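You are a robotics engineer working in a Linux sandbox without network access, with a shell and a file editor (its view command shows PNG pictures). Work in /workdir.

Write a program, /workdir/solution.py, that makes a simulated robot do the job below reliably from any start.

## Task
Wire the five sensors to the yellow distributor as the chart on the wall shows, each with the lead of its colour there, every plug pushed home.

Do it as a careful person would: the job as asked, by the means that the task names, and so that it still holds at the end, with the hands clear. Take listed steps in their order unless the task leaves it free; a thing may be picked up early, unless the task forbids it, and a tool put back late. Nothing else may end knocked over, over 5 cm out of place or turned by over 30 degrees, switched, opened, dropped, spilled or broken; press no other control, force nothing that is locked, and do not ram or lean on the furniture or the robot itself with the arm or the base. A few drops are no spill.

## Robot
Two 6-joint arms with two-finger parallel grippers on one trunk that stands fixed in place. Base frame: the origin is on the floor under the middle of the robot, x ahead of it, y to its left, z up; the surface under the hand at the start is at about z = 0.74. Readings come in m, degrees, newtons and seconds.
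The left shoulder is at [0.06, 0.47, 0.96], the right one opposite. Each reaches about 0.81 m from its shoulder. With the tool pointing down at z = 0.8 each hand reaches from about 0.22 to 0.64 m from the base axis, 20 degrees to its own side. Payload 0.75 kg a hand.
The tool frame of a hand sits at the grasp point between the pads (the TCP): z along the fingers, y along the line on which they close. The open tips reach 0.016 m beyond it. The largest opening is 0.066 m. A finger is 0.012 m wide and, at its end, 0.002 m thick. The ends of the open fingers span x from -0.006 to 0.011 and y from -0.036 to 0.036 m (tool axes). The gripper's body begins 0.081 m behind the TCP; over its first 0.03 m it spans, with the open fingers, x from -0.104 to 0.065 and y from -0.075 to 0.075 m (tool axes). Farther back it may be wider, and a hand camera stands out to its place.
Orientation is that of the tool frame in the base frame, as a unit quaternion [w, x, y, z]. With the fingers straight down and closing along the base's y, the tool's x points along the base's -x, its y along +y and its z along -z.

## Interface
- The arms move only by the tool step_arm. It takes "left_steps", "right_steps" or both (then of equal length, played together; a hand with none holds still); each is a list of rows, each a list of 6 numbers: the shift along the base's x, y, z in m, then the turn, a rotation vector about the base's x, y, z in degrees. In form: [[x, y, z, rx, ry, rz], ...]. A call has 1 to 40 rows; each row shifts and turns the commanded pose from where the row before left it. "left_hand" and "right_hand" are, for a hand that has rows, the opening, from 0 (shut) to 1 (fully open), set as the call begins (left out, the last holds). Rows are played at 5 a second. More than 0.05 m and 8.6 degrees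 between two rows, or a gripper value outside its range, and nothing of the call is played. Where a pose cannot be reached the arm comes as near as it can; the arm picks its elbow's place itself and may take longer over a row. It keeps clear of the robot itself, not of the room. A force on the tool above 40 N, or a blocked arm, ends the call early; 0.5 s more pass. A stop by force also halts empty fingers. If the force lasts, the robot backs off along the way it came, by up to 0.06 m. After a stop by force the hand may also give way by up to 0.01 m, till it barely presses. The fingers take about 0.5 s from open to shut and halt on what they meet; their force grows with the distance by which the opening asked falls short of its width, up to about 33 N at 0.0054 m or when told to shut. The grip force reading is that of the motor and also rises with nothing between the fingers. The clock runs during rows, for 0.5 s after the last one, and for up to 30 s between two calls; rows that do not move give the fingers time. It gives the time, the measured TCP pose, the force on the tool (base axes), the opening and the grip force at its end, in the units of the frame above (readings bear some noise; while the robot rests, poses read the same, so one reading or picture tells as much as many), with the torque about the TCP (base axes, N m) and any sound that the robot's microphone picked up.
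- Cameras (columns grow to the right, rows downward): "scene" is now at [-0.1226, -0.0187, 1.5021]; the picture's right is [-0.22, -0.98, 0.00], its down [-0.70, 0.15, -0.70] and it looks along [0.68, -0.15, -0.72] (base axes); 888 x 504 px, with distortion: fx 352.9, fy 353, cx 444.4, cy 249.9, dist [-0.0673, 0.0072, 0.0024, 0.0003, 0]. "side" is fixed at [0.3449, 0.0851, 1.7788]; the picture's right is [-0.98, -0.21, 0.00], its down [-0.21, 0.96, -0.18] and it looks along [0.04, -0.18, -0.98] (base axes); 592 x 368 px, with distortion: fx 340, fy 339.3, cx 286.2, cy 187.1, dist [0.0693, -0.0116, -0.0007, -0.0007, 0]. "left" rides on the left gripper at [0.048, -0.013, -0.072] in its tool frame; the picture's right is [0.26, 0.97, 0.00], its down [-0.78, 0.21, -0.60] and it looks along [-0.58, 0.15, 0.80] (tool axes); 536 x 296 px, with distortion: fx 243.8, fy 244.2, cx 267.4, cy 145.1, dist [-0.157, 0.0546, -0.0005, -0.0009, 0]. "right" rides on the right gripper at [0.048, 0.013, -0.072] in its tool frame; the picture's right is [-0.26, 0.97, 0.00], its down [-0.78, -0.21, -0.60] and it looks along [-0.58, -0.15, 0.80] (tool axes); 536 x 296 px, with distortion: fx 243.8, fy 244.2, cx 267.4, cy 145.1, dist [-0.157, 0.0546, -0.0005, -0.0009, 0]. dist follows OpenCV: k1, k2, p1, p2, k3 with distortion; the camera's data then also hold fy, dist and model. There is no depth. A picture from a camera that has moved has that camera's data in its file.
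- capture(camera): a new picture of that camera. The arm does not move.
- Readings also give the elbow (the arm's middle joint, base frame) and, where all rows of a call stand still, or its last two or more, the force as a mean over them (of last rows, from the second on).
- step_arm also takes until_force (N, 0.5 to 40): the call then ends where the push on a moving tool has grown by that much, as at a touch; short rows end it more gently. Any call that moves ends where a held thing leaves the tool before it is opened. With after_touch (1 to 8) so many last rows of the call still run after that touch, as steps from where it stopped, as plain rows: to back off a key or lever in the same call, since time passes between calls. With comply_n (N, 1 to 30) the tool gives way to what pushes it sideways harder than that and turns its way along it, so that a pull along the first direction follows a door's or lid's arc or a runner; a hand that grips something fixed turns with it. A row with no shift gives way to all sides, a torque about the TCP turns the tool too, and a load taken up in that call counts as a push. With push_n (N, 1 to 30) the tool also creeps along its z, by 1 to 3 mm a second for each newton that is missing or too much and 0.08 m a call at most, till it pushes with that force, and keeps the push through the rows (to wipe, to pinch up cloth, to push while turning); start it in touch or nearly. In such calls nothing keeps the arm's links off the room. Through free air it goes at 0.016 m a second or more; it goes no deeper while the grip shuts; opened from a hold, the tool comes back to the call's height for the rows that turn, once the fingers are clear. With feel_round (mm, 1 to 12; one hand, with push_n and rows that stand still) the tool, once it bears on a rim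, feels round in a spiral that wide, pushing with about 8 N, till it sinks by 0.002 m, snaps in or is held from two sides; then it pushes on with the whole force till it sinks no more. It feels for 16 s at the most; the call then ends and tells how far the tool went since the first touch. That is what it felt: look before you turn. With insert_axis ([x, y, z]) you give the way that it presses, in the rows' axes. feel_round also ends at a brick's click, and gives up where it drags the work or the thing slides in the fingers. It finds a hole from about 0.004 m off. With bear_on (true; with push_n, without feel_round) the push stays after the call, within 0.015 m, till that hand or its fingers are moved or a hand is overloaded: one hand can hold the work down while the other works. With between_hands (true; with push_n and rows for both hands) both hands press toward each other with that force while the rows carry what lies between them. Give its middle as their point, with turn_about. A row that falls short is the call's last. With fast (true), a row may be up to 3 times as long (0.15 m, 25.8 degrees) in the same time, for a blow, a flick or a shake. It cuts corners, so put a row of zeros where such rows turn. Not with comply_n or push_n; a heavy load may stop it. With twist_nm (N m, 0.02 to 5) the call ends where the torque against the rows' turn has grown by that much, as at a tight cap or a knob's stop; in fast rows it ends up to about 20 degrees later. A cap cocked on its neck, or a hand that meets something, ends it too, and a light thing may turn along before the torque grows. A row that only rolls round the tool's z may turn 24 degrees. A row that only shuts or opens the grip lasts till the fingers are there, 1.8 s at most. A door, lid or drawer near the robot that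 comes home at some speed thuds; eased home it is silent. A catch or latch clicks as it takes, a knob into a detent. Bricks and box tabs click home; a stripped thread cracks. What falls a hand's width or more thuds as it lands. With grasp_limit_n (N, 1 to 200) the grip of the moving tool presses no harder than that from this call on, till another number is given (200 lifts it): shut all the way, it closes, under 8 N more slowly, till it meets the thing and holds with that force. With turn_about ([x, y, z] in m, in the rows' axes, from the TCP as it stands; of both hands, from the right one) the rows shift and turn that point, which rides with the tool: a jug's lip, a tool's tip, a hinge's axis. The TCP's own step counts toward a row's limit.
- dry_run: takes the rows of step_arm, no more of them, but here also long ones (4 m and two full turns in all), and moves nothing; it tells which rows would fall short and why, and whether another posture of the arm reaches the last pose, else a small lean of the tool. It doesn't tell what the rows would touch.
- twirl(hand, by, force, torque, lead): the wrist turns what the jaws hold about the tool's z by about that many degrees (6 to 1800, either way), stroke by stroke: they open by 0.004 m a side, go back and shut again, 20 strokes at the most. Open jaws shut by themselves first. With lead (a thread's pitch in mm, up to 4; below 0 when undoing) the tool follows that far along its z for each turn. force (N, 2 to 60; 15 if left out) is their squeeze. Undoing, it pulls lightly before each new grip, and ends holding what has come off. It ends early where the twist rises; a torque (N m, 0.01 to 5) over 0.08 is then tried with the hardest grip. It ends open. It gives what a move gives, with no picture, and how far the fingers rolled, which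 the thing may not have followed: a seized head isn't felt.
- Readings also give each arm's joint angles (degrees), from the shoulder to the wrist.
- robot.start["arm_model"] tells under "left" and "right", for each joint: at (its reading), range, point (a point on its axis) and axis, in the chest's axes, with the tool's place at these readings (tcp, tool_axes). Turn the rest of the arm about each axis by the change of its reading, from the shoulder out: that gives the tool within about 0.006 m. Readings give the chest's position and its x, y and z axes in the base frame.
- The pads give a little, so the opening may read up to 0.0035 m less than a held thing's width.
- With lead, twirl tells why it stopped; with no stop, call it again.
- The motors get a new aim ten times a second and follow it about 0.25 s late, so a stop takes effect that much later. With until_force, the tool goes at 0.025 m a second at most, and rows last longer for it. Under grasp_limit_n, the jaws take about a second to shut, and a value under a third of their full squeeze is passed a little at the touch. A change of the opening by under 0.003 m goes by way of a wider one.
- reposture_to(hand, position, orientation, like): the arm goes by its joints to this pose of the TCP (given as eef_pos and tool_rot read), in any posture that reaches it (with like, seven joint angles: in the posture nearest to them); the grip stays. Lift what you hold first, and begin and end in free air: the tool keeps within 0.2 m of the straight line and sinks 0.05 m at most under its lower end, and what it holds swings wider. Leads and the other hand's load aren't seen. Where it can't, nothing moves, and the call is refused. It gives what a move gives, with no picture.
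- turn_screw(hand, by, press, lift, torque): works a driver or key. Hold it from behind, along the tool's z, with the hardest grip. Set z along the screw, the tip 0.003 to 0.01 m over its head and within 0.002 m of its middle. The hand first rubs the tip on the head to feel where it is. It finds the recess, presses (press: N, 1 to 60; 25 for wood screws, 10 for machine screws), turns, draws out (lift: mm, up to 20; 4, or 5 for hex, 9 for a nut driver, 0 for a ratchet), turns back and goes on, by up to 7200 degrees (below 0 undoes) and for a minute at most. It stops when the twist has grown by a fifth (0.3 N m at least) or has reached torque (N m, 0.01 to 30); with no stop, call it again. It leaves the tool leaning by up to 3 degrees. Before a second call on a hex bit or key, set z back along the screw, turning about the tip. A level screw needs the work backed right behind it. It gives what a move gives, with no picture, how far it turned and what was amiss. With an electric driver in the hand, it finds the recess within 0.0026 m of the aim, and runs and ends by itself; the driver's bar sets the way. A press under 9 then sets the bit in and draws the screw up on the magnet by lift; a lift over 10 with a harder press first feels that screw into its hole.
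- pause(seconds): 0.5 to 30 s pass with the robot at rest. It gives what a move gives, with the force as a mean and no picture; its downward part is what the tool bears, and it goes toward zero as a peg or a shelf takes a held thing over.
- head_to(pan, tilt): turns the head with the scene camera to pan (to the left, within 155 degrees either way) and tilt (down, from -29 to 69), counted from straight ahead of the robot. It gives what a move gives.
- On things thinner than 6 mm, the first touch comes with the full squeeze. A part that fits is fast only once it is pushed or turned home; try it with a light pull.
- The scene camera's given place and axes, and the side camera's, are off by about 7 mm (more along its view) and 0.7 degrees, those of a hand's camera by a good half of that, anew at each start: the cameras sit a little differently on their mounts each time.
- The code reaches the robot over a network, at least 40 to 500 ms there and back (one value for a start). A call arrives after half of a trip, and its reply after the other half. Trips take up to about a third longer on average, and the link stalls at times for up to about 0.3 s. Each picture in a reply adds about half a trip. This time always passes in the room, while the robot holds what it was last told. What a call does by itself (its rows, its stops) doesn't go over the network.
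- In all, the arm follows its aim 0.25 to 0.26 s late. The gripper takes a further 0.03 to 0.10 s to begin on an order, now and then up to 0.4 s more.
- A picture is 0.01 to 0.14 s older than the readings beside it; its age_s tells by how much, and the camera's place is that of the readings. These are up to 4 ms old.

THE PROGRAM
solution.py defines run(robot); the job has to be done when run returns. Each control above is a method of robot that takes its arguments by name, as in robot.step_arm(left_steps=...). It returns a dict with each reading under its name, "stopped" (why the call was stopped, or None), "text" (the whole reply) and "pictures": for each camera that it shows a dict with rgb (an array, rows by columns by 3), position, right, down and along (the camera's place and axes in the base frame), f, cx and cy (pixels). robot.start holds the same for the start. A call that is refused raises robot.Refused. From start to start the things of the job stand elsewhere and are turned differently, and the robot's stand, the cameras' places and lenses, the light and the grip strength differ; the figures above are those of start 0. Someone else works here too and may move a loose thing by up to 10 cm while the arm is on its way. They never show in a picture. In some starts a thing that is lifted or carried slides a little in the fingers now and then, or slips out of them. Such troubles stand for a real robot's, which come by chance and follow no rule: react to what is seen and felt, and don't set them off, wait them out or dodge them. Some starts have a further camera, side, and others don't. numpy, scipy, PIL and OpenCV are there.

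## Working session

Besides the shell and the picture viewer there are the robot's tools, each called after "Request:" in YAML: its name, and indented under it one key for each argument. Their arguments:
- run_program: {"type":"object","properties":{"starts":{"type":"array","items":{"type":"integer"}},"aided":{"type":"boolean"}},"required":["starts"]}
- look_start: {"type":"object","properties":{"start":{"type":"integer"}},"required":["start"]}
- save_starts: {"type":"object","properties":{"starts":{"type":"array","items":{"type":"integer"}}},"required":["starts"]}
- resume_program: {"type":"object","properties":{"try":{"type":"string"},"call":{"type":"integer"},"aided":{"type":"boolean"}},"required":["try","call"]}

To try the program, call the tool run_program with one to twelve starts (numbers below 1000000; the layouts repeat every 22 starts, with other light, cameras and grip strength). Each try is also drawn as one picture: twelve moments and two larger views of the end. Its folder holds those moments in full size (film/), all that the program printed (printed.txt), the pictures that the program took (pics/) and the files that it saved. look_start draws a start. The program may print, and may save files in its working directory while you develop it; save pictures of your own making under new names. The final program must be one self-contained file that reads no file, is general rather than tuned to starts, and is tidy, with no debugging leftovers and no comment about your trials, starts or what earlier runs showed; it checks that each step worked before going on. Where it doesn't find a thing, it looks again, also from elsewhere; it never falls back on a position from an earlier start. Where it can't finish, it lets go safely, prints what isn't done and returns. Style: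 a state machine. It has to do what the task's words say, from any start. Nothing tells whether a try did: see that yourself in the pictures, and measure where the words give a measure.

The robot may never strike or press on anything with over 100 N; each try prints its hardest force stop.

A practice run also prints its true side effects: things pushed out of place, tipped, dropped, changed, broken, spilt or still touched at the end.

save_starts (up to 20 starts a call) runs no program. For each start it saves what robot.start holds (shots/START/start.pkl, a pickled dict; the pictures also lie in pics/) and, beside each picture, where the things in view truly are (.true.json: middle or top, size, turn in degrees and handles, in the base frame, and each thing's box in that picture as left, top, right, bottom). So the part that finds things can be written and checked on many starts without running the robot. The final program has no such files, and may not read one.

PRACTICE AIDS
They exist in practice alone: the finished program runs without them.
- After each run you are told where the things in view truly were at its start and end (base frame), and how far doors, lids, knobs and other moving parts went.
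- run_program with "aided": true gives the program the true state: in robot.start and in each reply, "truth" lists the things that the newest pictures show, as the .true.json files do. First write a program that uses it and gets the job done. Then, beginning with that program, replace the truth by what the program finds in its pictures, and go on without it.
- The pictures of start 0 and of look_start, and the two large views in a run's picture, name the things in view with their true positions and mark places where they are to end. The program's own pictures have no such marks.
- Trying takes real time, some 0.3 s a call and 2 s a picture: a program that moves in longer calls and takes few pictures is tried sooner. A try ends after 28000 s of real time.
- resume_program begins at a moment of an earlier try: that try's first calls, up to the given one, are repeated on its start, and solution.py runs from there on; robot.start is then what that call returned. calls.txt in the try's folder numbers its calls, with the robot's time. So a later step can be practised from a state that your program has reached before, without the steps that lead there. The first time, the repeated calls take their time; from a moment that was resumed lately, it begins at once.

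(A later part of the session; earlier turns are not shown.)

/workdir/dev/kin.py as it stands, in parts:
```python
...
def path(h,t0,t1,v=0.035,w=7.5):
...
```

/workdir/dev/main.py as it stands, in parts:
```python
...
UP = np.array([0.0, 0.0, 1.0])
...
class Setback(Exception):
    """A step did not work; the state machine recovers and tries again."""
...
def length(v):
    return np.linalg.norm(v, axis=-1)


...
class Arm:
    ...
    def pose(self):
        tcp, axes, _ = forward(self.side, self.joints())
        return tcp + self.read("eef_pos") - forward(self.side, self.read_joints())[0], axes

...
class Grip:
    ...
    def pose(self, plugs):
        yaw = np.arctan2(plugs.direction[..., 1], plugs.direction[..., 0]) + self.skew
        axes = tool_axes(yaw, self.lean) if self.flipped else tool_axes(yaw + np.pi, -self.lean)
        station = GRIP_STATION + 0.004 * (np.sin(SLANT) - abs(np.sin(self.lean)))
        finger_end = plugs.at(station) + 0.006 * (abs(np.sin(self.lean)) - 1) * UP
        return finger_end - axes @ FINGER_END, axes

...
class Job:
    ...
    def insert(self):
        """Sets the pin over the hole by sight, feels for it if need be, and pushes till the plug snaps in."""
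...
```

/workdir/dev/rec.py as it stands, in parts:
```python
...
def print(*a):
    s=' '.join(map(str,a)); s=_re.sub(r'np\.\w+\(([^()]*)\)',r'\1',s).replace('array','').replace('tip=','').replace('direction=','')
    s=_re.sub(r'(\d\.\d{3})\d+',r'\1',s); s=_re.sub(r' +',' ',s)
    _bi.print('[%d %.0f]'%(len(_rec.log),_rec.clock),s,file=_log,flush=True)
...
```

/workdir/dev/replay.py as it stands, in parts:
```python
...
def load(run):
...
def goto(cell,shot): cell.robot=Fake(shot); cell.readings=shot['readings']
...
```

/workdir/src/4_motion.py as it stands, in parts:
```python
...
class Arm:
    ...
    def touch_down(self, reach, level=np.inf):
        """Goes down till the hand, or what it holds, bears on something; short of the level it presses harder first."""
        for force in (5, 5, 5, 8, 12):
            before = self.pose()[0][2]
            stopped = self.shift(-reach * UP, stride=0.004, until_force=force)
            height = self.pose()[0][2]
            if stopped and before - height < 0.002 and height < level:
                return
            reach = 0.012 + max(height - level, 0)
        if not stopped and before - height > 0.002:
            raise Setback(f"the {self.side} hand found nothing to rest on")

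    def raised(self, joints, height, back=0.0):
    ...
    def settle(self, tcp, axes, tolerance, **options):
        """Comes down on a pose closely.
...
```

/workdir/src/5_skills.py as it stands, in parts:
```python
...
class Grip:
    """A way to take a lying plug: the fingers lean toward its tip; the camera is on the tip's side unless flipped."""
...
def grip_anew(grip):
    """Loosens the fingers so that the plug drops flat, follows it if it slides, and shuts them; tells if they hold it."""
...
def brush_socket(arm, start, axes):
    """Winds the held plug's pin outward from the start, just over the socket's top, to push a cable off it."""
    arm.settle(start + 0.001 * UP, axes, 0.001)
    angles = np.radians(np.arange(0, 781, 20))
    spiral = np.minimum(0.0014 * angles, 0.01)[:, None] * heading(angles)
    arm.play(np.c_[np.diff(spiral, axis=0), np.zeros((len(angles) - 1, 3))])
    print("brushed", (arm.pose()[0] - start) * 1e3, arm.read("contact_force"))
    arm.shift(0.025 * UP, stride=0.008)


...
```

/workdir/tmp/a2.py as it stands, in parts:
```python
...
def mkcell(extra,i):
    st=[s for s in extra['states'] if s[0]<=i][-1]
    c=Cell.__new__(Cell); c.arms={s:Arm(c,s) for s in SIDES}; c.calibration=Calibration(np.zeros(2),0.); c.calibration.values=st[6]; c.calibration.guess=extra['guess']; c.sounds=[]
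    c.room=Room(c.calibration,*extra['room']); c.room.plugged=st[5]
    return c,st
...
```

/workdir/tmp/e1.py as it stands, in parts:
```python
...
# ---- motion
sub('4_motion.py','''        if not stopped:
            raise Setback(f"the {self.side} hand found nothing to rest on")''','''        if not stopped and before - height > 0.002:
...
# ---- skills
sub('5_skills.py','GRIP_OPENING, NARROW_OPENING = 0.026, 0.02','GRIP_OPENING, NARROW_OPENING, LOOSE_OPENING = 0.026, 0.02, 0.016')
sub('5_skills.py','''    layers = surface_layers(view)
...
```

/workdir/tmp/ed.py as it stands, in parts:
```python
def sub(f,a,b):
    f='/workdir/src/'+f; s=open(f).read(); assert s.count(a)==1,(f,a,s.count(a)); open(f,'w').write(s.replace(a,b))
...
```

```bash
cd /workdir; cut -c1-230 runs/022_start2/log.txt
```

```text
[0 0] restored 2/93 0.000
[4 184] == brush
[5 184] hover [20.195 -0.5 30.584] [0.756 0.013 0.655] 1.776 -35.0
[10 193] low look [-0.015 -0.049 -0.137] [0 6 7 8 9] [ 0.385 -0.412 -0.709] 1.618
[15 210] brushed [-0.921 0.981 -1.382] [3.9, -12.5, -2.0]
[16 211]  35/13
[16 211] t [('blu', [0.368, -0.122, 0.811], 13, -126.0), ('blu', [0.314, -0.065, 0.748], 83, -161.0)]
[16 211] == insert
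[17 211] hover [16.053 -0.545 34.168] [0.604 0.004 0.797] 1.662 -35.0
[20 216] low look [ 0.446 -0.191 -0.345] [6 7 9] [-0.475 -0.351 1.403] 1.491
[22 220]  depth [ 0.457 -0.596 -3.824] [-1.1, 5.8, -0.8]
[23 228]  > the left went: [0.000, 0.000, -0.006] | heard: snap | stopped in row 3 (left): it sank and bears again, or is held from two sides
[24 230]  depth [ 1.676 -0.705 -11.79 ] [-0.8, 1.7, 14.5]
[24 230]  13/2
[24 230] t [('blu', [0.37, -0.126, 0.789], 2, -124.0), ('blu', [0.314, -0.073, 0.749], 77, -144.0)]
[27 237] 13/2
[27 237] == press
[27 237] standing right [42. 0.]
[32 250] standing seen 0.104 [0. 0.263 0.29 ] 1.861
[34 254] standing grip [ 0.018 0.037 -0.305]
[35 256] width 0.010
[36 258]  > heard: pop
[36 258]  40/1
[36 258] t [('blu', [0.372, -0.125, 0.816], 1, -124.0), ('blu', [0.314, -0.074, 0.749], 78, -144.0)]
[36 258] == brush
[37 258] hover [20.877 -0.565 28.057] [0.772 0.016 0.636] 1.946 0.0
[41 265] low look [-0.237 0.242 0.037] [3 4 6 7 9] [-0.627 0.04 0.664] 1.763
[46 281] brushed [ 5.208 1.305 -1.869] [-8.6, -13.1, 6.4]
[47 283]  38/8
[47 283] t [('blu', [0.373, -0.122, 0.814], 8, -134.0), ('blu', [0.314, -0.074, 0.749], 78, -144.0)]
[47 283] == insert
[48 283] hover [22.334 -0.843 24.058] [ 0.837 -0.015 0.547] 1.903 0.0
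[53 292] low look [0.01 0.257 0.231] [0 2 3 5 7 9] [0.369 0.156 0.18 ] 1.877
[58 302]  depth [-0.514 0.177 -3.648] [-1.0, -0.9, 0.1]
[59 308]  > the right went: [-0.000, 0.0, -0.004] | heard: snap | stopped in row 3 (right): it sank and bears again, or is held from two sides
[60 310]  depth [-1.204 -0.364 -9.899] [-3.7, -8.3, 19.4]
[60 310]  14/4
[60 310] t [('blu', [0.368, -0.126, 0.79], 4, -135.0), ('blu', [0.314, -0.076, 0.749], 76, -143.0)]
[60 310] == release
[63 318]  ?
[63 318] t [('blu', [0.368, -0.126, 0.79], 3, -135.0), ('blu', [0.314, -0.076, 0.749], 76, -143.0)]
[63 318] == find
[66 324] seen [ 0.375 -0.126] [(([ 0.32 , -0.077]), 0.91), (([ 0.327, -0.09 ]), 0.56), (([ 0.334, -0.094]), 0.02)]
[66 324]  ?
[66 324] t [('blu', [0.368, -0.126, 0.79], 3, -135.0), ('blu', [0.314, -0.076, 0.749], 76, -143.0)]
[66 324] == find
[69 329] seen [ 0.32 -0.077] [(([ 0.322, -0.078]), 2.03), (([ 0.327, -0.101]), 0.64), (([ 0.331, -0.091]), 0.13)]
[69 329]  ?
[69 329] t [('blu', [0.368, -0.126, 0.79], 3, -135.0), ('blu', [0.314, -0.076, 0.749], 76, -143.0)]
[69 329] == plan
[69 329]  ?
[69 329] t [('blu', [0.368, -0.126, 0.79], 3, -135.0), ('blu', [0.314, -0.076, 0.749], 76, -143.0)]
[69 329] == take
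[69 329] take left [-20.054 14.324] False Plug(([ 0.312, -0.056, 0.743]), ([-0.418, 0.898, -0.139]), score=0.695) hand_on
[72 340] near 3 1.650 0.884
[76 346] near 3 1.397 0.849
[76 346] grip error [-1.585 -0.571 4.552] 14.183 -15.139
[77 349] width 0.010
[77 349]  ?
[77 349] t [('blu', [0.368, -0.126, 0.79], 3, -135.0), ('blu', [0.313, -0.076, 0.75], 76, -129.0)]
[77 349] == reseat
[77 349] reseat at Plug(([ 0.243, -0.116, 0.746]), ([-0.5 , -0.866, 0. ]), score=-0.453)
[81 361] eased 0.011 5.6
Traceback (most recent call last):
  File "solution.py", line 1983, in run
    try: fn(_rec); print('END')
         ~~^^^^^^
  File "solution.py", line 2028, in exp
    st=go(job.reseat,('carry','find'))
  File "solution.py", line 2023, in go
    print('==',state.__name__); state=state(); print('   ',ht(job)); tr('t',job.colour)
                                      ~~~~~^^
  File "solution.py", line 1825, in reseat
    lay_flat(self.grip, place, 0.82 if length(place.tip - self.arm.pose()[0]) < 0.1 else 0.9)
    ~~~~~~~~^^^^^^^^^^^^^^^^^^^^^^^^^^^^^^^^^^^^^^^^^^^^^^^^^^^^^^^^^^^^^^^^^^^^^^^^^^^^^^^^^
  File "solution.py", line 1401, in lay_flat
    grip.arm.touch_down(0.034, tcp[2] + 0.001)
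    ~~~~~~~~~~~~~~~~~~~^^^^^^^^^^^^^^^^^^^^^^^
  File "solution.py", line 828, in touch_down
    raise Setback(f"the {self.side} hand found nothing to rest on")
<run_path>.Setback: the left hand found nothing to rest on
[86 368] wall 205 cpu 5
```

```bash
cd /workdir; export OMP_NUM_THREADS=1; python - <<'E'
import sys; sys.path.insert(0,'/workdir/tmp')
from a2 import *
log,extra=pickle.load(open('runs/022_start2/log.pkl','rb')); c,_=mkcell(extra,1e9)
for i in list(range(12,16))+list(range(20,26))+list(range(43,47))+list(range(56,62))+list(range(78,86)):
    n,k,r=log[i]
    if n!='step_arm': continue
    side='left' if 'left_steps' in k else 'right'; c.readings=r; tcp,ax=c.arms[side].pose()
    print(i,side,{a:(np.round(b,2) if a!=side+'_steps' else np.sum(b,0)[:3].round(3)) for a,b in k.items()},(tcp*1e3).round(1),r[side+'_contact_force'],bool(r['stopped']),[(x['centre'],x.get('tilt')) for x in r['truth'] if x['name']=='blue plug' and length(x['centre']-tcp)<0.04])
E
```

```text
12 left {'left_steps': array([ 0., -0.,  0.])} [ 367.1 -118.7  810.4] [-3.2, 7.4, 3.9] False [([0.368, -0.125, 0.799], 3)]
13 left {'left_steps': array([ 0., -0.,  0.])} [ 367.1 -118.7  810.4] [-2.4, 3.7, 2.9] False [([0.368, -0.125, 0.799], 3)]
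14 left {'left_steps': array([0.01, 0.01, 0.  ])} [ 366.5 -118.   809.1] [3.9, -12.5, -2.0] False [([0.369, -0.126, 0.798], 14)]
15 left {'left_steps': array([0.  , 0.  , 0.03])} [ 365.8 -114.7  822.4] [3.3, -10.3, -6.3] False [([0.368, -0.122, 0.811], 13)]
20 left {'left_steps': array([-0.  ,  0.  , -0.01])} [ 368.2 -119.8  816.4] [-0.7, 2.4, 3.0] False [([0.368, -0.126, 0.803], 1)]
21 left {'until_force': np.int64(5), 'left_steps': array([ 0.  ,  0.  , -0.02])} [ 368.5 -120.   809.2] [-1.1, 5.8, -0.8] True [([0.368, -0.126, 0.796], 1)]
22 left {'push_n': np.int64(10), 'feel_round': np.int64(2), 'insert_axis': array([ 0,  0, -1]), 'left_steps': array([0., 0., 0.])} [ 370.  -120.6  802.7] [-0.4, 3.8, 0.9] True [([0.37, -0.127, 0.79], 3)]
23 left {'push_n': np.int64(16), 'insert_axis': array([-0.3 ,  0.21, -0.93]), 'left_steps': array([0., 0., 0.])} [ 369.7 -120.1  801.3] [-0.8, 1.7, 14.5] False [([0.37, -0.126, 0.789], 2)]
24 left {'grasp_limit_n': np.int64(200), 'left_hand': np.float64(0.3), 'left_steps': array([0., 0., 0.])} [ 369.4 -119.8  801.4] [-1.1, 2.7, 0.5] False [([0.37, -0.126, 0.789], 2)]
25 left {'left_steps': array([-0.02,  0.01,  0.03])} [ 347.3 -101.   795.3] [4.6, -11.4, -5.4] False [([0.37, -0.126, 0.789], 2)]
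43 right {'right_steps': array([-0., -0., -0.])} [ 364.9 -126.5  809.4] [-4.0, -5.4, 5.3] False [([0.367, -0.128, 0.799], 0)]
44 right {'right_steps': array([0., 0., 0.])} [ 366.3 -124.6  810.4] [-3.3, -3.5, 2.3] False [([0.368, -0.126, 0.8], 0)]
45 right {'right_steps': array([0.01, 0.01, 0.  ])} [ 371.4 -123.1  808. ] [-8.6, -13.1, 6.4] False [([0.372, -0.125, 0.798], 7)]
46 right {'right_steps': array([0.  , 0.  , 0.03])} [ 372.2 -120.   824.3] [-0.1, -1.7, -5.4] False [([0.373, -0.122, 0.814], 8)]
56 right {'right_steps': array([ 0., -0., -0.])} [ 366.2 -125.8  810.9] [-3.2, -2.8, 3.6] False [([0.368, -0.127, 0.802], 2)]
57 right {'until_force': np.int64(5), 'right_steps': array([ 0.  ,  0.  , -0.02])} [ 366.  -124.7  804.5] [-1.0, -0.9, 0.1] True [([0.368, -0.126, 0.795], 2)]
58 right {'push_n': np.int64(10), 'feel_round': np.int64(2), 'insert_axis': array([ 0,  0, -1]), 'right_steps': array([0., 0., 0.])} [ 365.6 -124.8  799.7] [-1.5, -1.4, 0.4] True [([0.368, -0.126, 0.791], 3)]
59 right {'push_n': np.int64(16), 'insert_axis': array([-0.33, -0.  , -0.94]), 'right_steps': array([0., 0., 0.])} [ 365.4 -125.3  798.3] [-3.7, -8.3, 19.4] False [([0.368, -0.126, 0.79], 4)]
60 right {'grasp_limit_n': np.int64(200), 'right_hand': np.float64(0.3), 'right_steps': array([0., 0., 0.])} [ 365.  -125.2  798.2] [-0.9, -1.0, -0.1] False [([0.368, -0.126, 0.79], 3)]
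61 right {'right_steps': array([-0.03,  0.  ,  0.02])} [ 335.2 -127.   799.8] [2.3, 4.6, -6.1] False [([0.368, -0.126, 0.79], 3)]
78 left {'left_steps': array([ 0.  ,  0.  , -0.03])} [265.4 -81.7 773.7] [-2.7, 4.5, 4.0] False [([0.254, -0.093, 0.767], 138)]
79 left {'left_steps': array([-0.01, -0.  ,  0.  ])} [260.7 -84.1 773.4] [-4.3, 8.4, 3.6] False [([0.249, -0.095, 0.766], 138)]
80 left {'grasp_limit_n': np.int64(4), 'left_steps': array([0., 0., 0.])} [260.7 -84.3 773.3] [-0.3, 2.8, 2.2] False [([0.249, -0.096, 0.766], 135)]
81 left {'until_force': np.int64(5), 'left_steps': array([ 0.  ,  0.  , -0.03])} [256.9 -83.  764.3] [-1.5, 2.5, -1.6] True [([0.245, -0.094, 0.758], 123)]
82 left {'until_force': np.int64(5), 'left_steps': array([ 0.  ,  0.  , -0.02])} [257.6 -83.7 765. ] [1.7, -0.4, -0.4] True [([0.246, -0.095, 0.758], 123)]
83 left {'until_force': np.int64(5), 'left_steps': array([ 0.  ,  0.  , -0.02])} [257.8 -83.9 764.8] [-0.7, 2.5, 1.4] True [([0.246, -0.095, 0.758], 123)]
84 left {'until_force': np.int64(8), 'left_steps': array([ 0.  ,  0.  , -0.02])} [256.6 -83.7 759.4] [0.8, 0.2, -1.2] True [([0.245, -0.095, 0.753], 115)]
85 left {'until_force': np.int64(12), 'left_steps': array([ 0.  ,  0.  , -0.01])} [257.  -85.3 755.6] [-5.4, 6.5, 4.9] False [([0.245, -0.097, 0.749], 106)]
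```

```bash
cd /workdir; export OMP_NUM_THREADS=1; python - <<'E'
import sys; sys.path.insert(0,'/workdir/tmp')
from ed import *
sub('4_motion.py','''        if not stopped and before - height > 0.002:
            raise Setback(f"the {self.side} hand found nothing to rest on")
''','')
sub('5_skills.py','arm.settle(start + 0.001 * UP, axes, 0.001)\n    angles','arm.settle(start + 0.003 * UP, axes, 0.001)\n    angles')
E
python dev/mkexp.py exp5 2/93 >/dev/null; cat > tmp/t1.py <<'E'
import sys; sys.path.insert(0,'/workdir/tmp')
from a2 import *
run='018_start15'; shots,log,extra=load(run); by={s['i']:s for s in shots}
class A:
    def __init__(s,arm): s.a=arm
    def __getattr__(s,n): return getattr(s.a,n)
    def hold(s,*a,**k): print('hold',a,k)
    def shift(s,*a,**k): print('shift',a,k)
    def touch_down(s,*a,**k): print('td',a,k)
for i in (123,145):
    s=by[i]; c,st=mkcell(extra,i-1); goto(c,s); print(grip_anew(Grip(A(c.arms[s['cam']]))))
E
python tmp/t1.py; rm -rf tmp/src_v6; cp -r src tmp/src_v6; python build.py rec devrun
```

```text
hold (4,) {'opening': 0.016}
slide 14.80334995335711 1.2057525074252717
shift (array([0.01, 0.  , 0.  ]),) {'stride': 0.005}
td (0.012,) {}
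slide 14.80334995335711 1.2057525074252717
shift (array([0.01, 0.  , 0.  ]),) {'stride': 0.005}
td (0.012,) {}
slide 14.80334995335711 1.2057525074252717
shift (array([0.01, 0.  , 0.  ]),) {'stride': 0.005}
td (0.012,) {}
hold (4,) {'opening': 0.0, 'grasp_limit_n': 200}
width 0.0104
True
hold (4,) {'opening': 0.016}
slide 2.6960478471042406 1.1125818021022358
hold (4,) {'opening': 0.0, 'grasp_limit_n': 200}
width 0.0105
True
```

Request:
run_program:
  starts: [22,23,25,29,34,17,40,19,20,21,33,38]
  aided: true

```text
start 22: the program ran to its end; ended at 2379 s after 1195 calls; force stops 0; side effects: wp orange lead is still touched; picture: runs/023_start22/film.png
truly, at the start (base frame, m): yellow lead middle [0.46, -0.347, 0.743]; yellow plug middle [0.387, -0.281, 0.746], turned -119.0 degrees; yellow plug middle [0.364, -0.321, 0.746], turned -119.0 degrees; blue lead middle [0.468, 0.192, 0.744]; blue plug middle [0.389, 0.253, 0.746], turned -115.0 degrees; blue plug middle [0.37, 0.211, 0.746], turned -114.0 degrees; orange lead middle [0.361, 0.098, 0.744]; orange plug middle [0.272, 0.056, 0.746], turned -55.0 degrees; orange plug middle [0.299, 0.018, 0.746], turned -54.0 degrees; grey lead middle [0.321, -0.325, 0.743]; grey plug middle [0.229, -0.279, 0.746], turned -79.0 degrees; grey plug middle [0.239, -0.324, 0.746], turned -79.0 degrees; black lead middle [0.368, 0.203, 0.743]; black plug middle [0.27, 0.22, 0.746], turned -86.0 degrees; black plug middle [0.273, 0.174, 0.746], turned -86.0 degrees
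truly, at the end (base frame, m): yellow lead middle [0.322, 0.023, 0.793]; yellow plug middle [0.269, -0.02, 0.748], turned -2.0 degrees; yellow plug middle [0.369, 0.038, 0.795], turned 5.0 degrees; blue lead middle [0.442, -0.06, 0.806]; blue plug middle [0.369, -0.026, 0.79], turned -94.0 degrees; blue plug middle [0.485, -0.01, 0.786], turned 24.0 degrees; orange lead middle [0.441, -0.117, 0.799]; orange plug middle [0.369, -0.09, 0.783], turned -110.0 degrees; orange plug middle [0.485, -0.138, 0.785], turned 31.0 degrees; grey lead middle [0.43, -0.104, 0.8]; grey plug middle [0.485, -0.043, 0.787], turned 25.0 degrees; grey plug middle [0.369, -0.154, 0.787], turned -107.0 degrees; black lead middle [0.353, 0.184, 0.743]; black plug middle [0.267, 0.221, 0.746], turned -91.0 degrees; black plug middle [0.247, 0.161, 0.746], turned -89.0 degrees

start 23: the program ran to its end; ended at 2486 s after 1352 calls; force stops 1, the hardest at 40 N; side effects: none; picture: runs/023_start23/film.png
truly, at the start (base frame, m): yellow lead middle [0.47, -0.303, 0.743]; yellow plug middle [0.374, -0.274, 0.746], turned -93.0 degrees; yellow plug middle [0.372, -0.32, 0.746], turned -93.0 degrees; blue lead middle [0.396, 0.219, 0.743]; blue plug middle [0.3, 0.247, 0.746], turned -93.0 degrees; blue plug middle [0.297, 0.201, 0.746], turned -93.0 degrees; orange lead middle [0.27, 0.082, 0.744]; orange plug middle [0.219, 0.063, 0.746], turned -106.0 degrees; orange plug middle [0.206, 0.019, 0.746], turned -106.0 degrees; grey lead middle [0.3, -0.393, 0.743]; grey plug middle [0.238, -0.314, 0.746], turned -129.0 degrees; grey plug middle [0.209, -0.35, 0.746], turned -129.0 degrees; black lead middle [0.394, 0.356, 0.743]; black plug middle [0.294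, 0.363, 0.746], turned -81.0 degrees; black plug middle [0.302, 0.318, 0.746], turned -81.0 degrees
truly, at the end (base frame, m): yellow lead middle [0.365, -0.035, 0.792]; yellow plug middle [0.435, -0.073, 0.785], turned 0.0 degrees; yellow plug middle [0.318, 0.039, 0.796], turned -100.0 degrees; blue lead middle [0.383, -0.064, 0.818]; blue plug middle [0.319, -0.026, 0.789], turned 114.0 degrees; blue plug middle [0.434, -0.01, 0.785], turned 129.0 degrees; orange lead middle [0.377, -0.136, 0.81]; orange plug middle [0.435, -0.138, 0.786], turned -150.0 degrees; orange plug middle [0.319, -0.09, 0.783], turned -145.0 degrees; grey lead middle [0.368, -0.071, 0.788]; grey plug middle [0.319, -0.154, 0.787], turned -114.0 degrees; grey plug middle [0.434, -0.041, 0.786], turned 41.0 degrees; black lead middle [0.364, -0.208, 0.795]; black plug middle [0.319, -0.218, 0.785], turned 176.0 degrees; black plug middle [0.434, -0.17, 0.785], turned 160.0 degrees; nozzle shaft middle [0.181, -0.815, 0.777], turned -90.0 degrees

start 25: the program ran to its end; ended at 1515 s after 723 calls; force stops 1, the hardest at 40 N; side effects: none; picture: runs/023_start25/film.png
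truly, at the start (base frame, m): yellow lead middle [0.555, -0.374, 0.743]; yellow plug middle [0.464, -0.334, 0.746], turned -100.0 degrees; yellow plug middle [0.456, -0.38, 0.746], turned -100.0 degrees; blue lead middle [0.353, 0.123, 0.743]; blue plug middle [0.276, 0.187, 0.746], turned -117.0 degrees; blue plug middle [0.256, 0.146, 0.746], turned -117.0 degrees; orange lead middle [0.366, 0.045, 0.744]; orange plug middle [0.278, 0.01, 0.746], turned -64.0 degrees; orange plug middle [0.298, -0.032, 0.746], turned -64.0 degrees; grey lead middle [0.4, -0.423, 0.743]; grey plug middle [0.3, -0.444, 0.746], turned -59.0 degrees; grey plug middle [0.324, -0.483, 0.746], turned -59.0 degrees; black lead middle [0.452, 0.241, 0.743]; black plug middle [0.365, 0.29, 0.746], turned -106.0 degrees; black plug middle [0.352, 0.245, 0.746], turned -106.0 degrees
truly, at the end (base frame, m): yellow lead middle [0.509, -0.043, 0.819]; yellow plug middle [0.534, -0.125, 0.786], turned 179.0 degrees; yellow plug middle [0.419, -0.012, 0.795], turned -95.0 degrees; blue lead middle [0.482, -0.03, 0.818]; blue plug middle [0.419, -0.077, 0.79], turned -117.0 degrees; blue plug middle [0.534, -0.061, 0.786], turned -44.0 degrees; orange lead middle [0.475, -0.187, 0.853]; orange plug middle [0.419, -0.14, 0.783], turned 144.0 degrees; orange plug middle [0.535, -0.188, 0.785], turned -60.0 degrees; grey lead middle [0.481, -0.138, 0.802]; grey plug middle [0.534, -0.092, 0.785], turned -123.0 degrees; grey plug middle [0.419, -0.204, 0.787], turned -91.0 degrees; black lead middle [0.472, -0.214, 0.816]; black plug middle [0.535, -0.22, 0.785], turned -39.0 degrees; black plug middle [0.418, -0.268, 0.785], turned -90.0 degrees

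start 29: the program ran to its end; ended at 1673 s after 727 calls; force stops 3, the hardest at 40 N; side effects: none; picture: runs/023_start29/film.png
truly, at the start (base frame, m): yellow lead middle [0.347, -0.239, 0.743]; yellow plug middle [0.274, -0.168, 0.746], turned -108.0 degrees; yellow plug middle [0.26, -0.212, 0.746], turned -108.0 degrees; blue lead middle [0.407, 0.21, 0.743]; blue plug middle [0.337, 0.282, 0.746], turned -122.0 degrees; blue plug middle [0.312, 0.243, 0.746], turned -122.0 degrees; orange lead middle [0.347, 0.087, 0.748]; orange plug middle [0.275, 0.154, 0.746], turned -122.0 degrees; orange plug middle [0.251, 0.115, 0.746], turned -122.0 degrees; grey lead middle [0.446, -0.401, 0.743]; grey plug middle [0.346, -0.398, 0.746], turned -78.0 degrees; grey plug middle [0.356, -0.443, 0.746], turned -78.0 degrees; black lead middle [0.505, 0.235, 0.743]; black plug middle [0.411, 0.267, 0.746], turned -95.0 degrees; black plug middle [0.407, 0.221, 0.746], turned -95.0 degrees
truly, at the end (base frame, m): yellow lead middle [0.442, 0.043, 0.856]; yellow plug middle [0.485, -0.024, 0.785], turned -136.0 degrees; yellow plug middle [0.369, 0.088, 0.795], turned -65.0 degrees; blue lead middle [0.428, 0.006, 0.797]; blue plug middle [0.485, 0.04, 0.785], turned 119.0 degrees; blue plug middle [0.369, 0.023, 0.79], turned 68.0 degrees; orange lead middle [0.442, -0.021, 0.811]; orange plug middle [0.485, -0.088, 0.785], turned -102.0 degrees; orange plug middle [0.369, -0.04, 0.783], turned -141.0 degrees; grey lead middle [0.434, -0.021, 0.805]; grey plug middle [0.369, -0.104, 0.787], turned -166.0 degrees; grey plug middle [0.485, 0.008, 0.785], turned -10.0 degrees; black lead middle [0.45, -0.15, 0.794]; black plug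 middle [0.369, -0.168, 0.785], turned -133.0 degrees; black plug middle [0.485, -0.12, 0.785], turned 24.0 degrees; nozzle shaft middle [0.231, -0.765, 0.777], turned -90.0 degrees

start 34: the program ran to its end; ended at 1064 s after 495 calls; force stops 0; side effects: none; picture: runs/023_start34/film.png
truly, at the start (base frame, m): yellow lead middle [0.42, -0.356, 0.743]; yellow plug middle [0.325, -0.325, 0.746], turned -95.0 degrees; yellow plug middle [0.321, -0.371, 0.746], turned -94.0 degrees; blue lead middle [0.52, 0.19, 0.743]; blue plug middle [0.421, 0.208, 0.746], turned -87.0 degrees; blue plug middle [0.424, 0.162, 0.746], turned -87.0 degrees; orange lead middle [0.438, 0.055, 0.743]; orange plug middle [0.354, 0.102, 0.746], turned -113.0 degrees; orange plug middle [0.336, 0.06, 0.746], turned -113.0 degrees; grey lead middle [0.51, -0.384, 0.744]; grey plug middle [0.415, -0.416, 0.746], turned -60.0 degrees; grey plug middle [0.44, -0.454, 0.746], turned -58.0 degrees; black lead middle [0.47, 0.279, 0.743]; black plug middle [0.38, 0.32, 0.746], turned -101.0 degrees; black plug middle [0.371, 0.275, 0.746], turned -101.0 degrees
truly, at the end (base frame, m): yellow lead middle [0.462, -0.077, 0.82]; yellow plug middle [0.535, -0.124, 0.785], turned -134.0 degrees; yellow plug middle [0.419, -0.012, 0.795], turned -95.0 degrees; blue lead middle [0.463, -0.081, 0.814]; blue plug middle [0.42, -0.076, 0.79], turned -120.0 degrees; blue plug middle [0.534, -0.06, 0.786], turned 91.0 degrees; orange lead middle [0.475, -0.194, 0.807]; orange plug middle [0.419, -0.14, 0.783], turned -120.0 degrees; orange plug middle [0.535, -0.189, 0.785], turned 29.0 degrees; grey lead middle [0.478, -0.132, 0.797]; grey plug middle [0.535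, -0.091, 0.785], turned -65.0 degrees; grey plug middle [0.421, -0.204, 0.788], turned -90.0 degrees; black lead middle [0.48, -0.234, 0.856]; black plug middle [0.535, -0.219, 0.785], turned 155.0 degrees; black plug middle [0.419, -0.267, 0.785], turned -74.0 degrees

start 17: the program ran to its end; ended at 1419 s after 613 calls; force stops 0; side effects: none; picture: runs/023_start17/film.png
truly, at the start (base frame, m): yellow lead middle [0.386, -0.358, 0.746]; yellow plug middle [0.291, -0.32, 0.746], turned -81.0 degrees; yellow plug middle [0.298, -0.365, 0.746], turned -81.0 degrees; blue lead middle [0.481, 0.043, 0.744]; blue plug middle [0.384, 0.068, 0.746], turned -92.0 degrees; blue plug middle [0.384, 0.022, 0.746], turned -92.0 degrees; orange lead middle [0.395, 0.072, 0.743]; orange plug middle [0.304, 0.114, 0.746], turned -101.0 degrees; orange plug middle [0.295, 0.069, 0.746], turned -101.0 degrees; grey lead middle [0.441, -0.531, 0.743]; grey plug middle [0.341, -0.528, 0.746], turned -78.0 degrees; grey plug middle [0.35, -0.573, 0.746], turned -78.0 degrees; black lead middle [0.451, 0.207, 0.743]; black plug middle [0.357, 0.24, 0.746], turned -96.0 degrees; black plug middle [0.353, 0.194, 0.746], turned -96.0 degrees
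truly, at the end (base frame, m): yellow lead middle [0.441, -0.098, 0.819]; yellow plug middle [0.485, -0.173, 0.785], turned -5.0 degrees; yellow plug middle [0.369, -0.062, 0.795], turned -93.0 degrees; blue lead middle [0.418, -0.102, 0.805]; blue plug middle [0.37, -0.126, 0.789], turned -44.0 degrees; blue plug middle [0.485, -0.109, 0.786], turned 161.0 degrees; orange lead middle [0.44, -0.178, 0.827]; orange plug middle [0.485, -0.238, 0.785], turned -58.0 degrees; orange plug middle [0.369, -0.19, 0.783], turned -91.0 degrees; grey lead middle [0.433, -0.183, 0.801]; grey plug middle [0.485, -0.142, 0.785], turned -147.0 degrees; grey plug middle [0.369, -0.254, 0.787], turned -90.0 degrees; black lead middle [0.413, -0.245, 0.838]; black plug middle [0.369, -0.318, 0.785], turned -7.0 degrees; black plug middle [0.485, -0.27, 0.785], turned 22.0 degrees; door middle [0.516, 0.799, 0.999], turned to 0.0 degrees (shut 0.0, open 100.0)
truly, parts that move: door turns from 0 (shut) to 100 (open) degrees: 0 at the start, 0 to 0 on the way, 0 at the end

start 40: the program ran to its end; ended at 1038 s after 547 calls; force stops 2, the hardest at 50 N; side effects: none; picture: runs/023_start40/film.png
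truly, at the start (base frame, m): yellow lead middle [0.32, -0.166, 0.743]; yellow plug middle [0.257, -0.087, 0.746], turned -103.0 degrees; yellow plug middle [0.247, -0.132, 0.746], turned -103.0 degrees; blue lead middle [0.479, 0.352, 0.743]; blue plug middle [0.379, 0.341, 0.746], turned -71.0 degrees; blue plug middle [0.394, 0.298, 0.746], turned -71.0 degrees; orange lead middle [0.381, 0.183, 0.745]; orange plug middle [0.288, 0.176, 0.746], turned -84.0 degrees; orange plug middle [0.292, 0.131, 0.746], turned -83.0 degrees; grey lead middle [0.439, -0.273, 0.743]; grey plug middle [0.345, -0.308, 0.746], turned -56.0 degrees; grey plug middle [0.371, -0.346, 0.746], turned -56.0 degrees; black lead middle [0.321, 0.343, 0.743]; black plug middle [0.229, 0.311, 0.746], turned -62.0 degrees; black plug middle [0.25, 0.27, 0.746], turned -62.0 degrees
truly, at the end (base frame, m): yellow lead middle [0.4, 0.062, 0.833]; yellow plug middle [0.485, 0.026, 0.785], turned -164.0 degrees; yellow plug middle [0.369, 0.138, 0.795], turned -51.0 degrees; blue lead middle [0.436, 0.034, 0.803]; blue plug middle [0.485, 0.09, 0.785], turned -114.0 degrees; blue plug middle [0.37, 0.073, 0.79], turned -96.0 degrees; orange lead middle [0.448, -0.026, 0.798]; orange plug middle [0.369, 0.01, 0.784], turned -91.0 degrees; orange plug middle [0.485, -0.038, 0.785], turned 35.0 degrees; grey lead middle [0.432, 0.013, 0.795]; grey plug middle [0.484, 0.058, 0.785], turned -124.0 degrees; grey plug middle [0.369, -0.055, 0.788], turned -84.0 degrees; black lead middle [0.458, -0.118, 0.801]; black plug middle [0.485, -0.07, 0.785], turned -103.0 degrees; black plug middle [0.369, -0.118, 0.785], turned -116.0 degrees; nozzle shaft middle [0.231, -0.715, 0.777], turned -90.0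 degrees

start 19: the program ran to its end; ended at 1752 s after 780 calls; force stops 0; side effects: none; picture: runs/023_start19/film.png
truly, at the start (base frame, m): yellow lead middle [0.356, -0.182, 0.743]; yellow plug middle [0.254, -0.172, 0.746], turned -77.0 degrees; yellow plug middle [0.265, -0.216, 0.746], turned -77.0 degrees; blue lead middle [0.478, 0.268, 0.743]; blue plug middle [0.378, 0.271, 0.746], turned -78.0 degrees; blue plug middle [0.387, 0.226, 0.746], turned -78.0 degrees; orange lead middle [0.301, 0.147, 0.745]; orange plug middle [0.209, 0.162, 0.746], turned -84.0 degrees; orange plug middle [0.214, 0.116, 0.746], turned -84.0 degrees; grey lead middle [0.386, -0.261, 0.743]; grey plug middle [0.286, -0.254, 0.746], turned -81.0 degrees; grey plug middle [0.293, -0.299, 0.746], turned -81.0 degrees; black lead middle [0.311, 0.329, 0.743]; black plug middle [0.213, 0.309, 0.746], turned -65.0 degrees; black plug middle [0.232, 0.268, 0.746], turned -65.0 degrees
truly, at the end (base frame, m): yellow lead middle [0.416, 0.07, 0.862]; yellow plug middle [0.485, 0.026, 0.785], turned -163.0 degrees; yellow plug middle [0.369, 0.138, 0.795], turned -51.0 degrees; blue lead middle [0.45, 0.045, 0.812]; blue plug middle [0.37, 0.074, 0.79], turned -96.0 degrees; blue plug middle [0.485, 0.089, 0.786], turned 61.0 degrees; orange lead middle [0.46, 0.008, 0.82]; orange plug middle [0.369, 0.01, 0.783], turned -89.0 degrees; orange plug middle [0.485, -0.038, 0.785], turned 72.0 degrees; grey lead middle [0.454, -0.02, 0.801]; grey plug middle [0.369, -0.054, 0.787], turned -91.0 degrees; grey plug middle [0.485, 0.058, 0.785], turned -31.0 degrees; black lead middle [0.41, -0.065, 0.819]; black plug middle [0.485, -0.07, 0.785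], turned -59.0 degrees; black plug middle [0.369, -0.118, 0.785], turned -115.0 degrees; nozzle shaft middle [0.231, -0.715, 0.777], turned -90.0 degrees

start 20: the program ran to its end; ended at 440 s after 372 calls; force stops 0; side effects: none; picture: runs/023_start20/film.png
truly, at the start (base frame, m): yellow lead middle [0.298, -0.322, 0.743]; yellow plug middle [0.223, -0.257, 0.746], turned -118.0 degrees; yellow plug middle [0.201, -0.298, 0.746], turned -118.0 degrees; blue lead middle [0.429, 0.182, 0.743]; blue plug middle [0.344, 0.235, 0.746], turned -109.0 degrees; blue plug middle [0.329, 0.191, 0.746], turned -109.0 degrees; orange lead middle [0.279, 0.098, 0.743]; orange plug middle [0.192, 0.074, 0.746], turned -77.0 degrees; orange plug middle [0.203, 0.029, 0.746], turned -77.0 degrees; grey lead middle [0.419, -0.463, 0.743]; grey plug middle [0.322, -0.438, 0.746], turned -91.0 degrees; grey plug middle [0.321, -0.484, 0.746], turned -91.0 degrees; black lead middle [0.445, 0.37, 0.743]; black plug middle [0.346, 0.36, 0.746], turned -71.0 degrees; black plug middle [0.361, 0.317, 0.746], turned -71.0 degrees
truly, at the end (base frame, m): yellow lead middle [0.298, -0.322, 0.743]; yellow plug middle [0.223, -0.257, 0.746], turned -118.0 degrees; yellow plug middle [0.201, -0.298, 0.746], turned -118.0 degrees; blue lead middle [0.429, 0.182, 0.743]; blue plug middle [0.344, 0.235, 0.746], turned -109.0 degrees; blue plug middle [0.329, 0.191, 0.746], turned -109.0 degrees; orange lead middle [0.279, 0.098, 0.743]; orange plug middle [0.192, 0.074, 0.746], turned -77.0 degrees; orange plug middle [0.203, 0.029, 0.746], turned -77.0 degrees; grey lead middle [0.419, -0.463, 0.743]; grey plug middle [0.322, -0.438, 0.746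], turned -91.0 degrees; grey plug middle [0.321, -0.484, 0.746], turned -91.0 degrees; black lead middle [0.445, 0.37, 0.743]; black plug middle [0.346, 0.36, 0.746], turned -71.0 degrees; black plug middle [0.361, 0.317, 0.746], turned -71.0 degrees; nozzle shaft middle [0.181, -0.815, 0.777], turned -90.0 degrees

start 21: the program ran to its end; ended at 2683 s after 1365 calls; force stops 6, the hardest at 50 N; side effects: wp yellow lead a is still touched; wp yellow lead a does not stay where it was left; picture: runs/023_start21/film.png
truly, at the start (base frame, m): yellow lead middle [0.322, -0.347, 0.743]; yellow plug middle [0.24, -0.291, 0.746], turned -111.0 degrees; yellow plug middle [0.223, -0.334, 0.746], turned -111.0 degrees; blue lead middle [0.509, 0.188, 0.743]; blue plug middle [0.425, 0.242, 0.746], turned -110.0 degrees; blue plug middle [0.41, 0.198, 0.746], turned -110.0 degrees; orange lead middle [0.437, 0.13, 0.743]; orange plug middle [0.341, 0.159, 0.746], turned -94.0 degrees; orange plug middle [0.338, 0.114, 0.746], turned -94.0 degrees; grey lead middle [0.423, -0.354, 0.743]; grey plug middle [0.324, -0.351, 0.746], turned -77.0 degrees; grey plug middle [0.332, -0.397, 0.746], turned -79.0 degrees; black lead middle [0.396, 0.29, 0.743]; black plug middle [0.297, 0.307, 0.746], turned -86.0 degrees; black plug middle [0.3, 0.261, 0.746], turned -86.0 degrees
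truly, at the end (base frame, m): yellow lead middle [0.425, 0.005, 0.841]; yellow plug middle [0.486, -0.066, 0.865], turned 119.0 degrees; yellow plug middle [0.369, 0.038, 0.796], turned 121.0 degrees; blue lead middle [0.441, -0.063, 0.795]; blue plug middle [0.485, -0.01, 0.786], turned -151.0 degrees; blue plug middle [0.37, -0.026, 0.79], turned -91.0 degrees; orange lead middle [0.447, -0.095, 0.809]; orange plug middle [0.369, -0.089, 0.784], turned -111.0 degrees; orange plug middle [0.485, -0.138, 0.785], turned 32.0 degrees; grey lead middle [0.454, -0.109, 0.803]; grey plug middle [0.369, -0.154, 0.787], turned -90.0 degrees; grey plug middle [0.485, -0.043, 0.786], turned -10.0 degrees; black lead middle [0.421, -0.147, 0.836]; black plug middle [0.369, -0.218, 0.785], turned -85.0 degrees; black plug middle [0.485, -0.17, 0.785], turned 25.0 degrees

start 33: the program ran to its end; ended at 1926 s after 1006 calls; force stops 3, the hardest at 40 N; side effects: none; picture: runs/023_start33/film.png
truly, at the start (base frame, m): yellow lead middle [0.408, -0.241, 0.743]; yellow plug middle [0.313, -0.212, 0.746], turned -94.0 degrees; yellow plug middle [0.309, -0.258, 0.746], turned -94.0 degrees; blue lead middle [0.346, 0.222, 0.743]; blue plug middle [0.271, 0.288, 0.746], turned -118.0 degrees; blue plug middle [0.249, 0.248, 0.746], turned -118.0 degrees; orange lead middle [0.284, 0.112, 0.743]; orange plug middle [0.206, 0.085, 0.746], turned -82.0 degrees; orange plug middle [0.213, 0.039, 0.746], turned -82.0 degrees; grey lead middle [0.444, -0.363, 0.743]; grey plug middle [0.344, -0.357, 0.746], turned -80.0 degrees; grey plug middle [0.352, -0.402, 0.746], turned -80.0 degrees; black lead middle [0.342, 0.362, 0.743]; black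 plug middle [0.254, 0.407, 0.746], turned -104.0 degrees; black plug middle [0.243, 0.363, 0.746], turned -104.0 degrees
truly, at the end (base frame, m): yellow lead middle [0.448, 0.066, 0.814]; yellow plug middle [0.485, -0.023, 0.785], turned -133.0 degrees; yellow plug middle [0.369, 0.088, 0.795], turned -65.0 degrees; blue lead middle [0.46, 0.04, 0.812]; blue plug middle [0.369, 0.026, 0.79], turned 37.0 degrees; blue plug middle [0.485, 0.04, 0.785], turned 150.0 degrees; orange lead middle [0.442, -0.025, 0.804]; orange plug middle [0.369, -0.04, 0.783], turned -96.0 degrees; orange plug middle [0.484, -0.088, 0.786], turned 28.0 degrees; grey lead middle [0.457, -0.091, 0.81]; grey plug middle [0.37, -0.104, 0.787], turned -22.0 degrees; grey plug middle [0.485, 0.007, 0.786], turned 150.0 degrees; black lead middle [0.444, -0.117, 0.807]; black plug middle [0.369, -0.167, 0.785], turned -127.0 degrees; black plug middle [0.484, -0.12, 0.786], turned 29.0 degrees; nozzle shaft middle [0.231, -0.765, 0.777], turned -90.0 degrees

start 38: the program ran to its end; ended at 1160 s after 597 calls; force stops 0; side effects: none; picture: runs/023_start38/film.png
truly, at the start (base frame, m): yellow lead middle [0.336, -0.171, 0.744]; yellow plug middle [0.275, -0.092, 0.746], turned -128.0 degrees; yellow plug middle [0.247, -0.129, 0.746], turned -128.0 degrees; blue lead middle [0.387, 0.338, 0.743]; blue plug middle [0.286, 0.34, 0.746], turned -75.0 degrees; blue plug middle [0.298, 0.295, 0.746], turned -75.0 degrees; orange lead middle [0.285, 0.153, 0.743]; orange plug middle [0.22, 0.143, 0.746], turned -105.0 degrees; orange plug middle [0.208, 0.099, 0.746], turned -105.0 degrees; grey lead middle [0.496, -0.36, 0.743]; grey plug middle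 [0.412, -0.306, 0.746], turned -109.0 degrees; grey plug middle [0.397, -0.35, 0.746], turned -109.0 degrees; black lead middle [0.493, 0.391, 0.743]; black plug middle [0.397, 0.42, 0.746], turned -93.0 degrees; black plug middle [0.395, 0.374, 0.746], turned -93.0 degrees
truly, at the end (base frame, m): yellow lead middle [0.417, 0.059, 0.845]; yellow plug middle [0.485, 0.026, 0.785], turned 165.0 degrees; yellow plug middle [0.369, 0.138, 0.795], turned -50.0 degrees; blue lead middle [0.445, 0.045, 0.797]; blue plug middle [0.485, 0.09, 0.785], turned -77.0 degrees; blue plug middle [0.368, 0.075, 0.791], turned -94.0 degrees; orange lead middle [0.448, 0.015, 0.81]; orange plug middle [0.485, -0.038, 0.785], turned -106.0 degrees; orange plug middle [0.368, 0.011, 0.784], turned 96.0 degrees; grey lead middle [0.443, -0.008, 0.801]; grey plug middle [0.484, 0.059, 0.786], turned -128.0 degrees; grey plug middle [0.368, -0.054, 0.788], turned -91.0 degrees; black lead middle [0.419, -0.083, 0.802]; black plug middle [0.369, -0.117, 0.786], turned -74.0 degrees; black plug middle [0.485, -0.069, 0.785], turned 120.0 degrees; nozzle shaft middle [0.231, -0.715, 0.777], turned -90.0 degrees
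```

```bash
cd /workdir; for s in 22 23 25 29 34 17 40 19 20 21 33 38; do f=runs/023_start$s/log.txt; echo "== $s $(tail -1 $f) $(grep -c WATCHDOG $f) setbacks $(grep -c Setback $f) reseat $(grep -c '== reseat' $f) hand_on $(grep -c '== hand_on' $f) brush $(grep -c '== brush' $f) unplug $(grep -c '== unplug' $f) press $(grep -c '== press' $f) find $(grep -c '== find' $f) guess $(grep -c '== guess' $f) inspect $(grep -c '== inspect' $f) take $(grep -c '== take' $f)"; done; cat runs/023_start*/log.txt | grep Setback | sed 's/^\[[0-9 ]*\] //; s/\(yellow\|blue\|orange\|grey\|black\)/X/; s/\(left\|right\)/S/' | sort | uniq -c | sort -rn; head -30 runs/023_start20/log.txt | cut -c1-200
```

```text
== 22 [1195 2379] wall 3301 cpu 124 1 setbacks 5 reseat 21 hand_on 4 brush 5 unplug 4 press 0 find 36 guess 0 inspect 0 take 26
== 23 [1352 2486] wall 3147 cpu 154 0 setbacks 5 reseat 19 hand_on 8 brush 1 unplug 5 press 5 find 66 guess 5 inspect 2 take 33
== 25 [723 1515] wall 1735 cpu 78 0 setbacks 2 reseat 10 hand_on 1 brush 1 unplug 1 press 2 find 19 guess 1 inspect 2 take 15
== 29 [727 1672] wall 1919 cpu 65 0 setbacks 1 reseat 8 hand_on 0 brush 0 unplug 1 press 2 find 41 guess 2 inspect 1 take 15
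== 34 [495 1064] wall 1304 cpu 55 0 setbacks 0 reseat 6 hand_on 1 brush 0 unplug 0 press 0 find 11 guess 0 inspect 1 take 11
== 17 [613 1419] wall 1627 cpu 72 0 setbacks 2 reseat 10 hand_on 1 brush 1 unplug 0 press 0 find 17 guess 0 inspect 1 take 13
== 40 [547 1038] wall 1321 cpu 50 0 setbacks 1 reseat 6 hand_on 0 brush 0 unplug 0 press 3 find 13 guess 0 inspect 2 take 12
== 19 [780 1752] wall 2180 cpu 70 0 setbacks 1 reseat 9 hand_on 0 brush 2 unplug 1 press 2 find 28 guess 1 inspect 2 take 16
== 20 [372 439] wall 483 cpu 7 0 setbacks 31 reseat 0 hand_on 0 brush 0 unplug 0 press 0 find 0 guess 0 inspect 0 take 0
== 21 [1365 2683] wall 3305 cpu 130 1 setbacks 6 reseat 21 hand_on 2 brush 2 unplug 4 press 0 find 76 guess 2 inspect 0 take 29
== 33 [1006 1926] wall 2424 cpu 90 0 setbacks 3 reseat 13 hand_on 0 brush 0 unplug 3 press 5 find 48 guess 3 inspect 2 take 20
== 38 [597 1160] wall 1510 cpu 57 0 setbacks 2 reseat 6 hand_on 0 brush 0 unplug 0 press 4 find 15 guess 0 inspect 3 take 12
     31 Setback: the distributor or the chart can't be seen.
      7 Setback: the X plug is not where it was expected.
      5 Setback: the fingers don't get round the X plug.
      5 Setback: the S arm was stopped on its way.
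      4 Setback: the X plug lies awkwardly for this grip.
      2 Setback: the pose is out of the S arm's reach.
      2 Setback: the plug slipped out of the S hand.
      2 Setback: the fingers missed the X plug.
      1 Setback: the S hand met something.
[0 0] == survey None None 
[12 18] Setback: the distributor or the chart can't be seen.
[12 18] == recover None None 
[12 18] == survey None None 
[24 32] Setback: the distributor or the chart can't be seen.
[24 32] == recover None None 
[24 32] == survey None None 
[36 46] Setback: the distributor or the chart can't be seen.
[36 46] == recover None None 
[36 46] == survey None None 
[48 60] Setback: the distributor or the chart can't be seen.
[48 60] == recover None None 
[48 60] == survey None None 
[60 74] Setback: the distributor or the chart can't be seen.
[60 74] == recover None None 
[60 74] == survey None None 
[72 88] Setback: the distributor or the chart can't be seen.
[72 88] == recover None None 
[72 88] == survey None None 
[84 102] Setback: the distributor or the chart can't be seen.
[84 102] == recover None None 
[84 102] == survey None None 
[96 116] Setback: the distributor or the chart can't be seen.
[96 116] == recover None None 
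[96 116] == survey None None 
[108 130] Setback: the distributor or the chart can't be seen.
[108 130] == recover None None 
[108 130] == survey None None 
[120 144] Setback: the distributor or the chart can't be seen.
[120 144] == recover None None 
```

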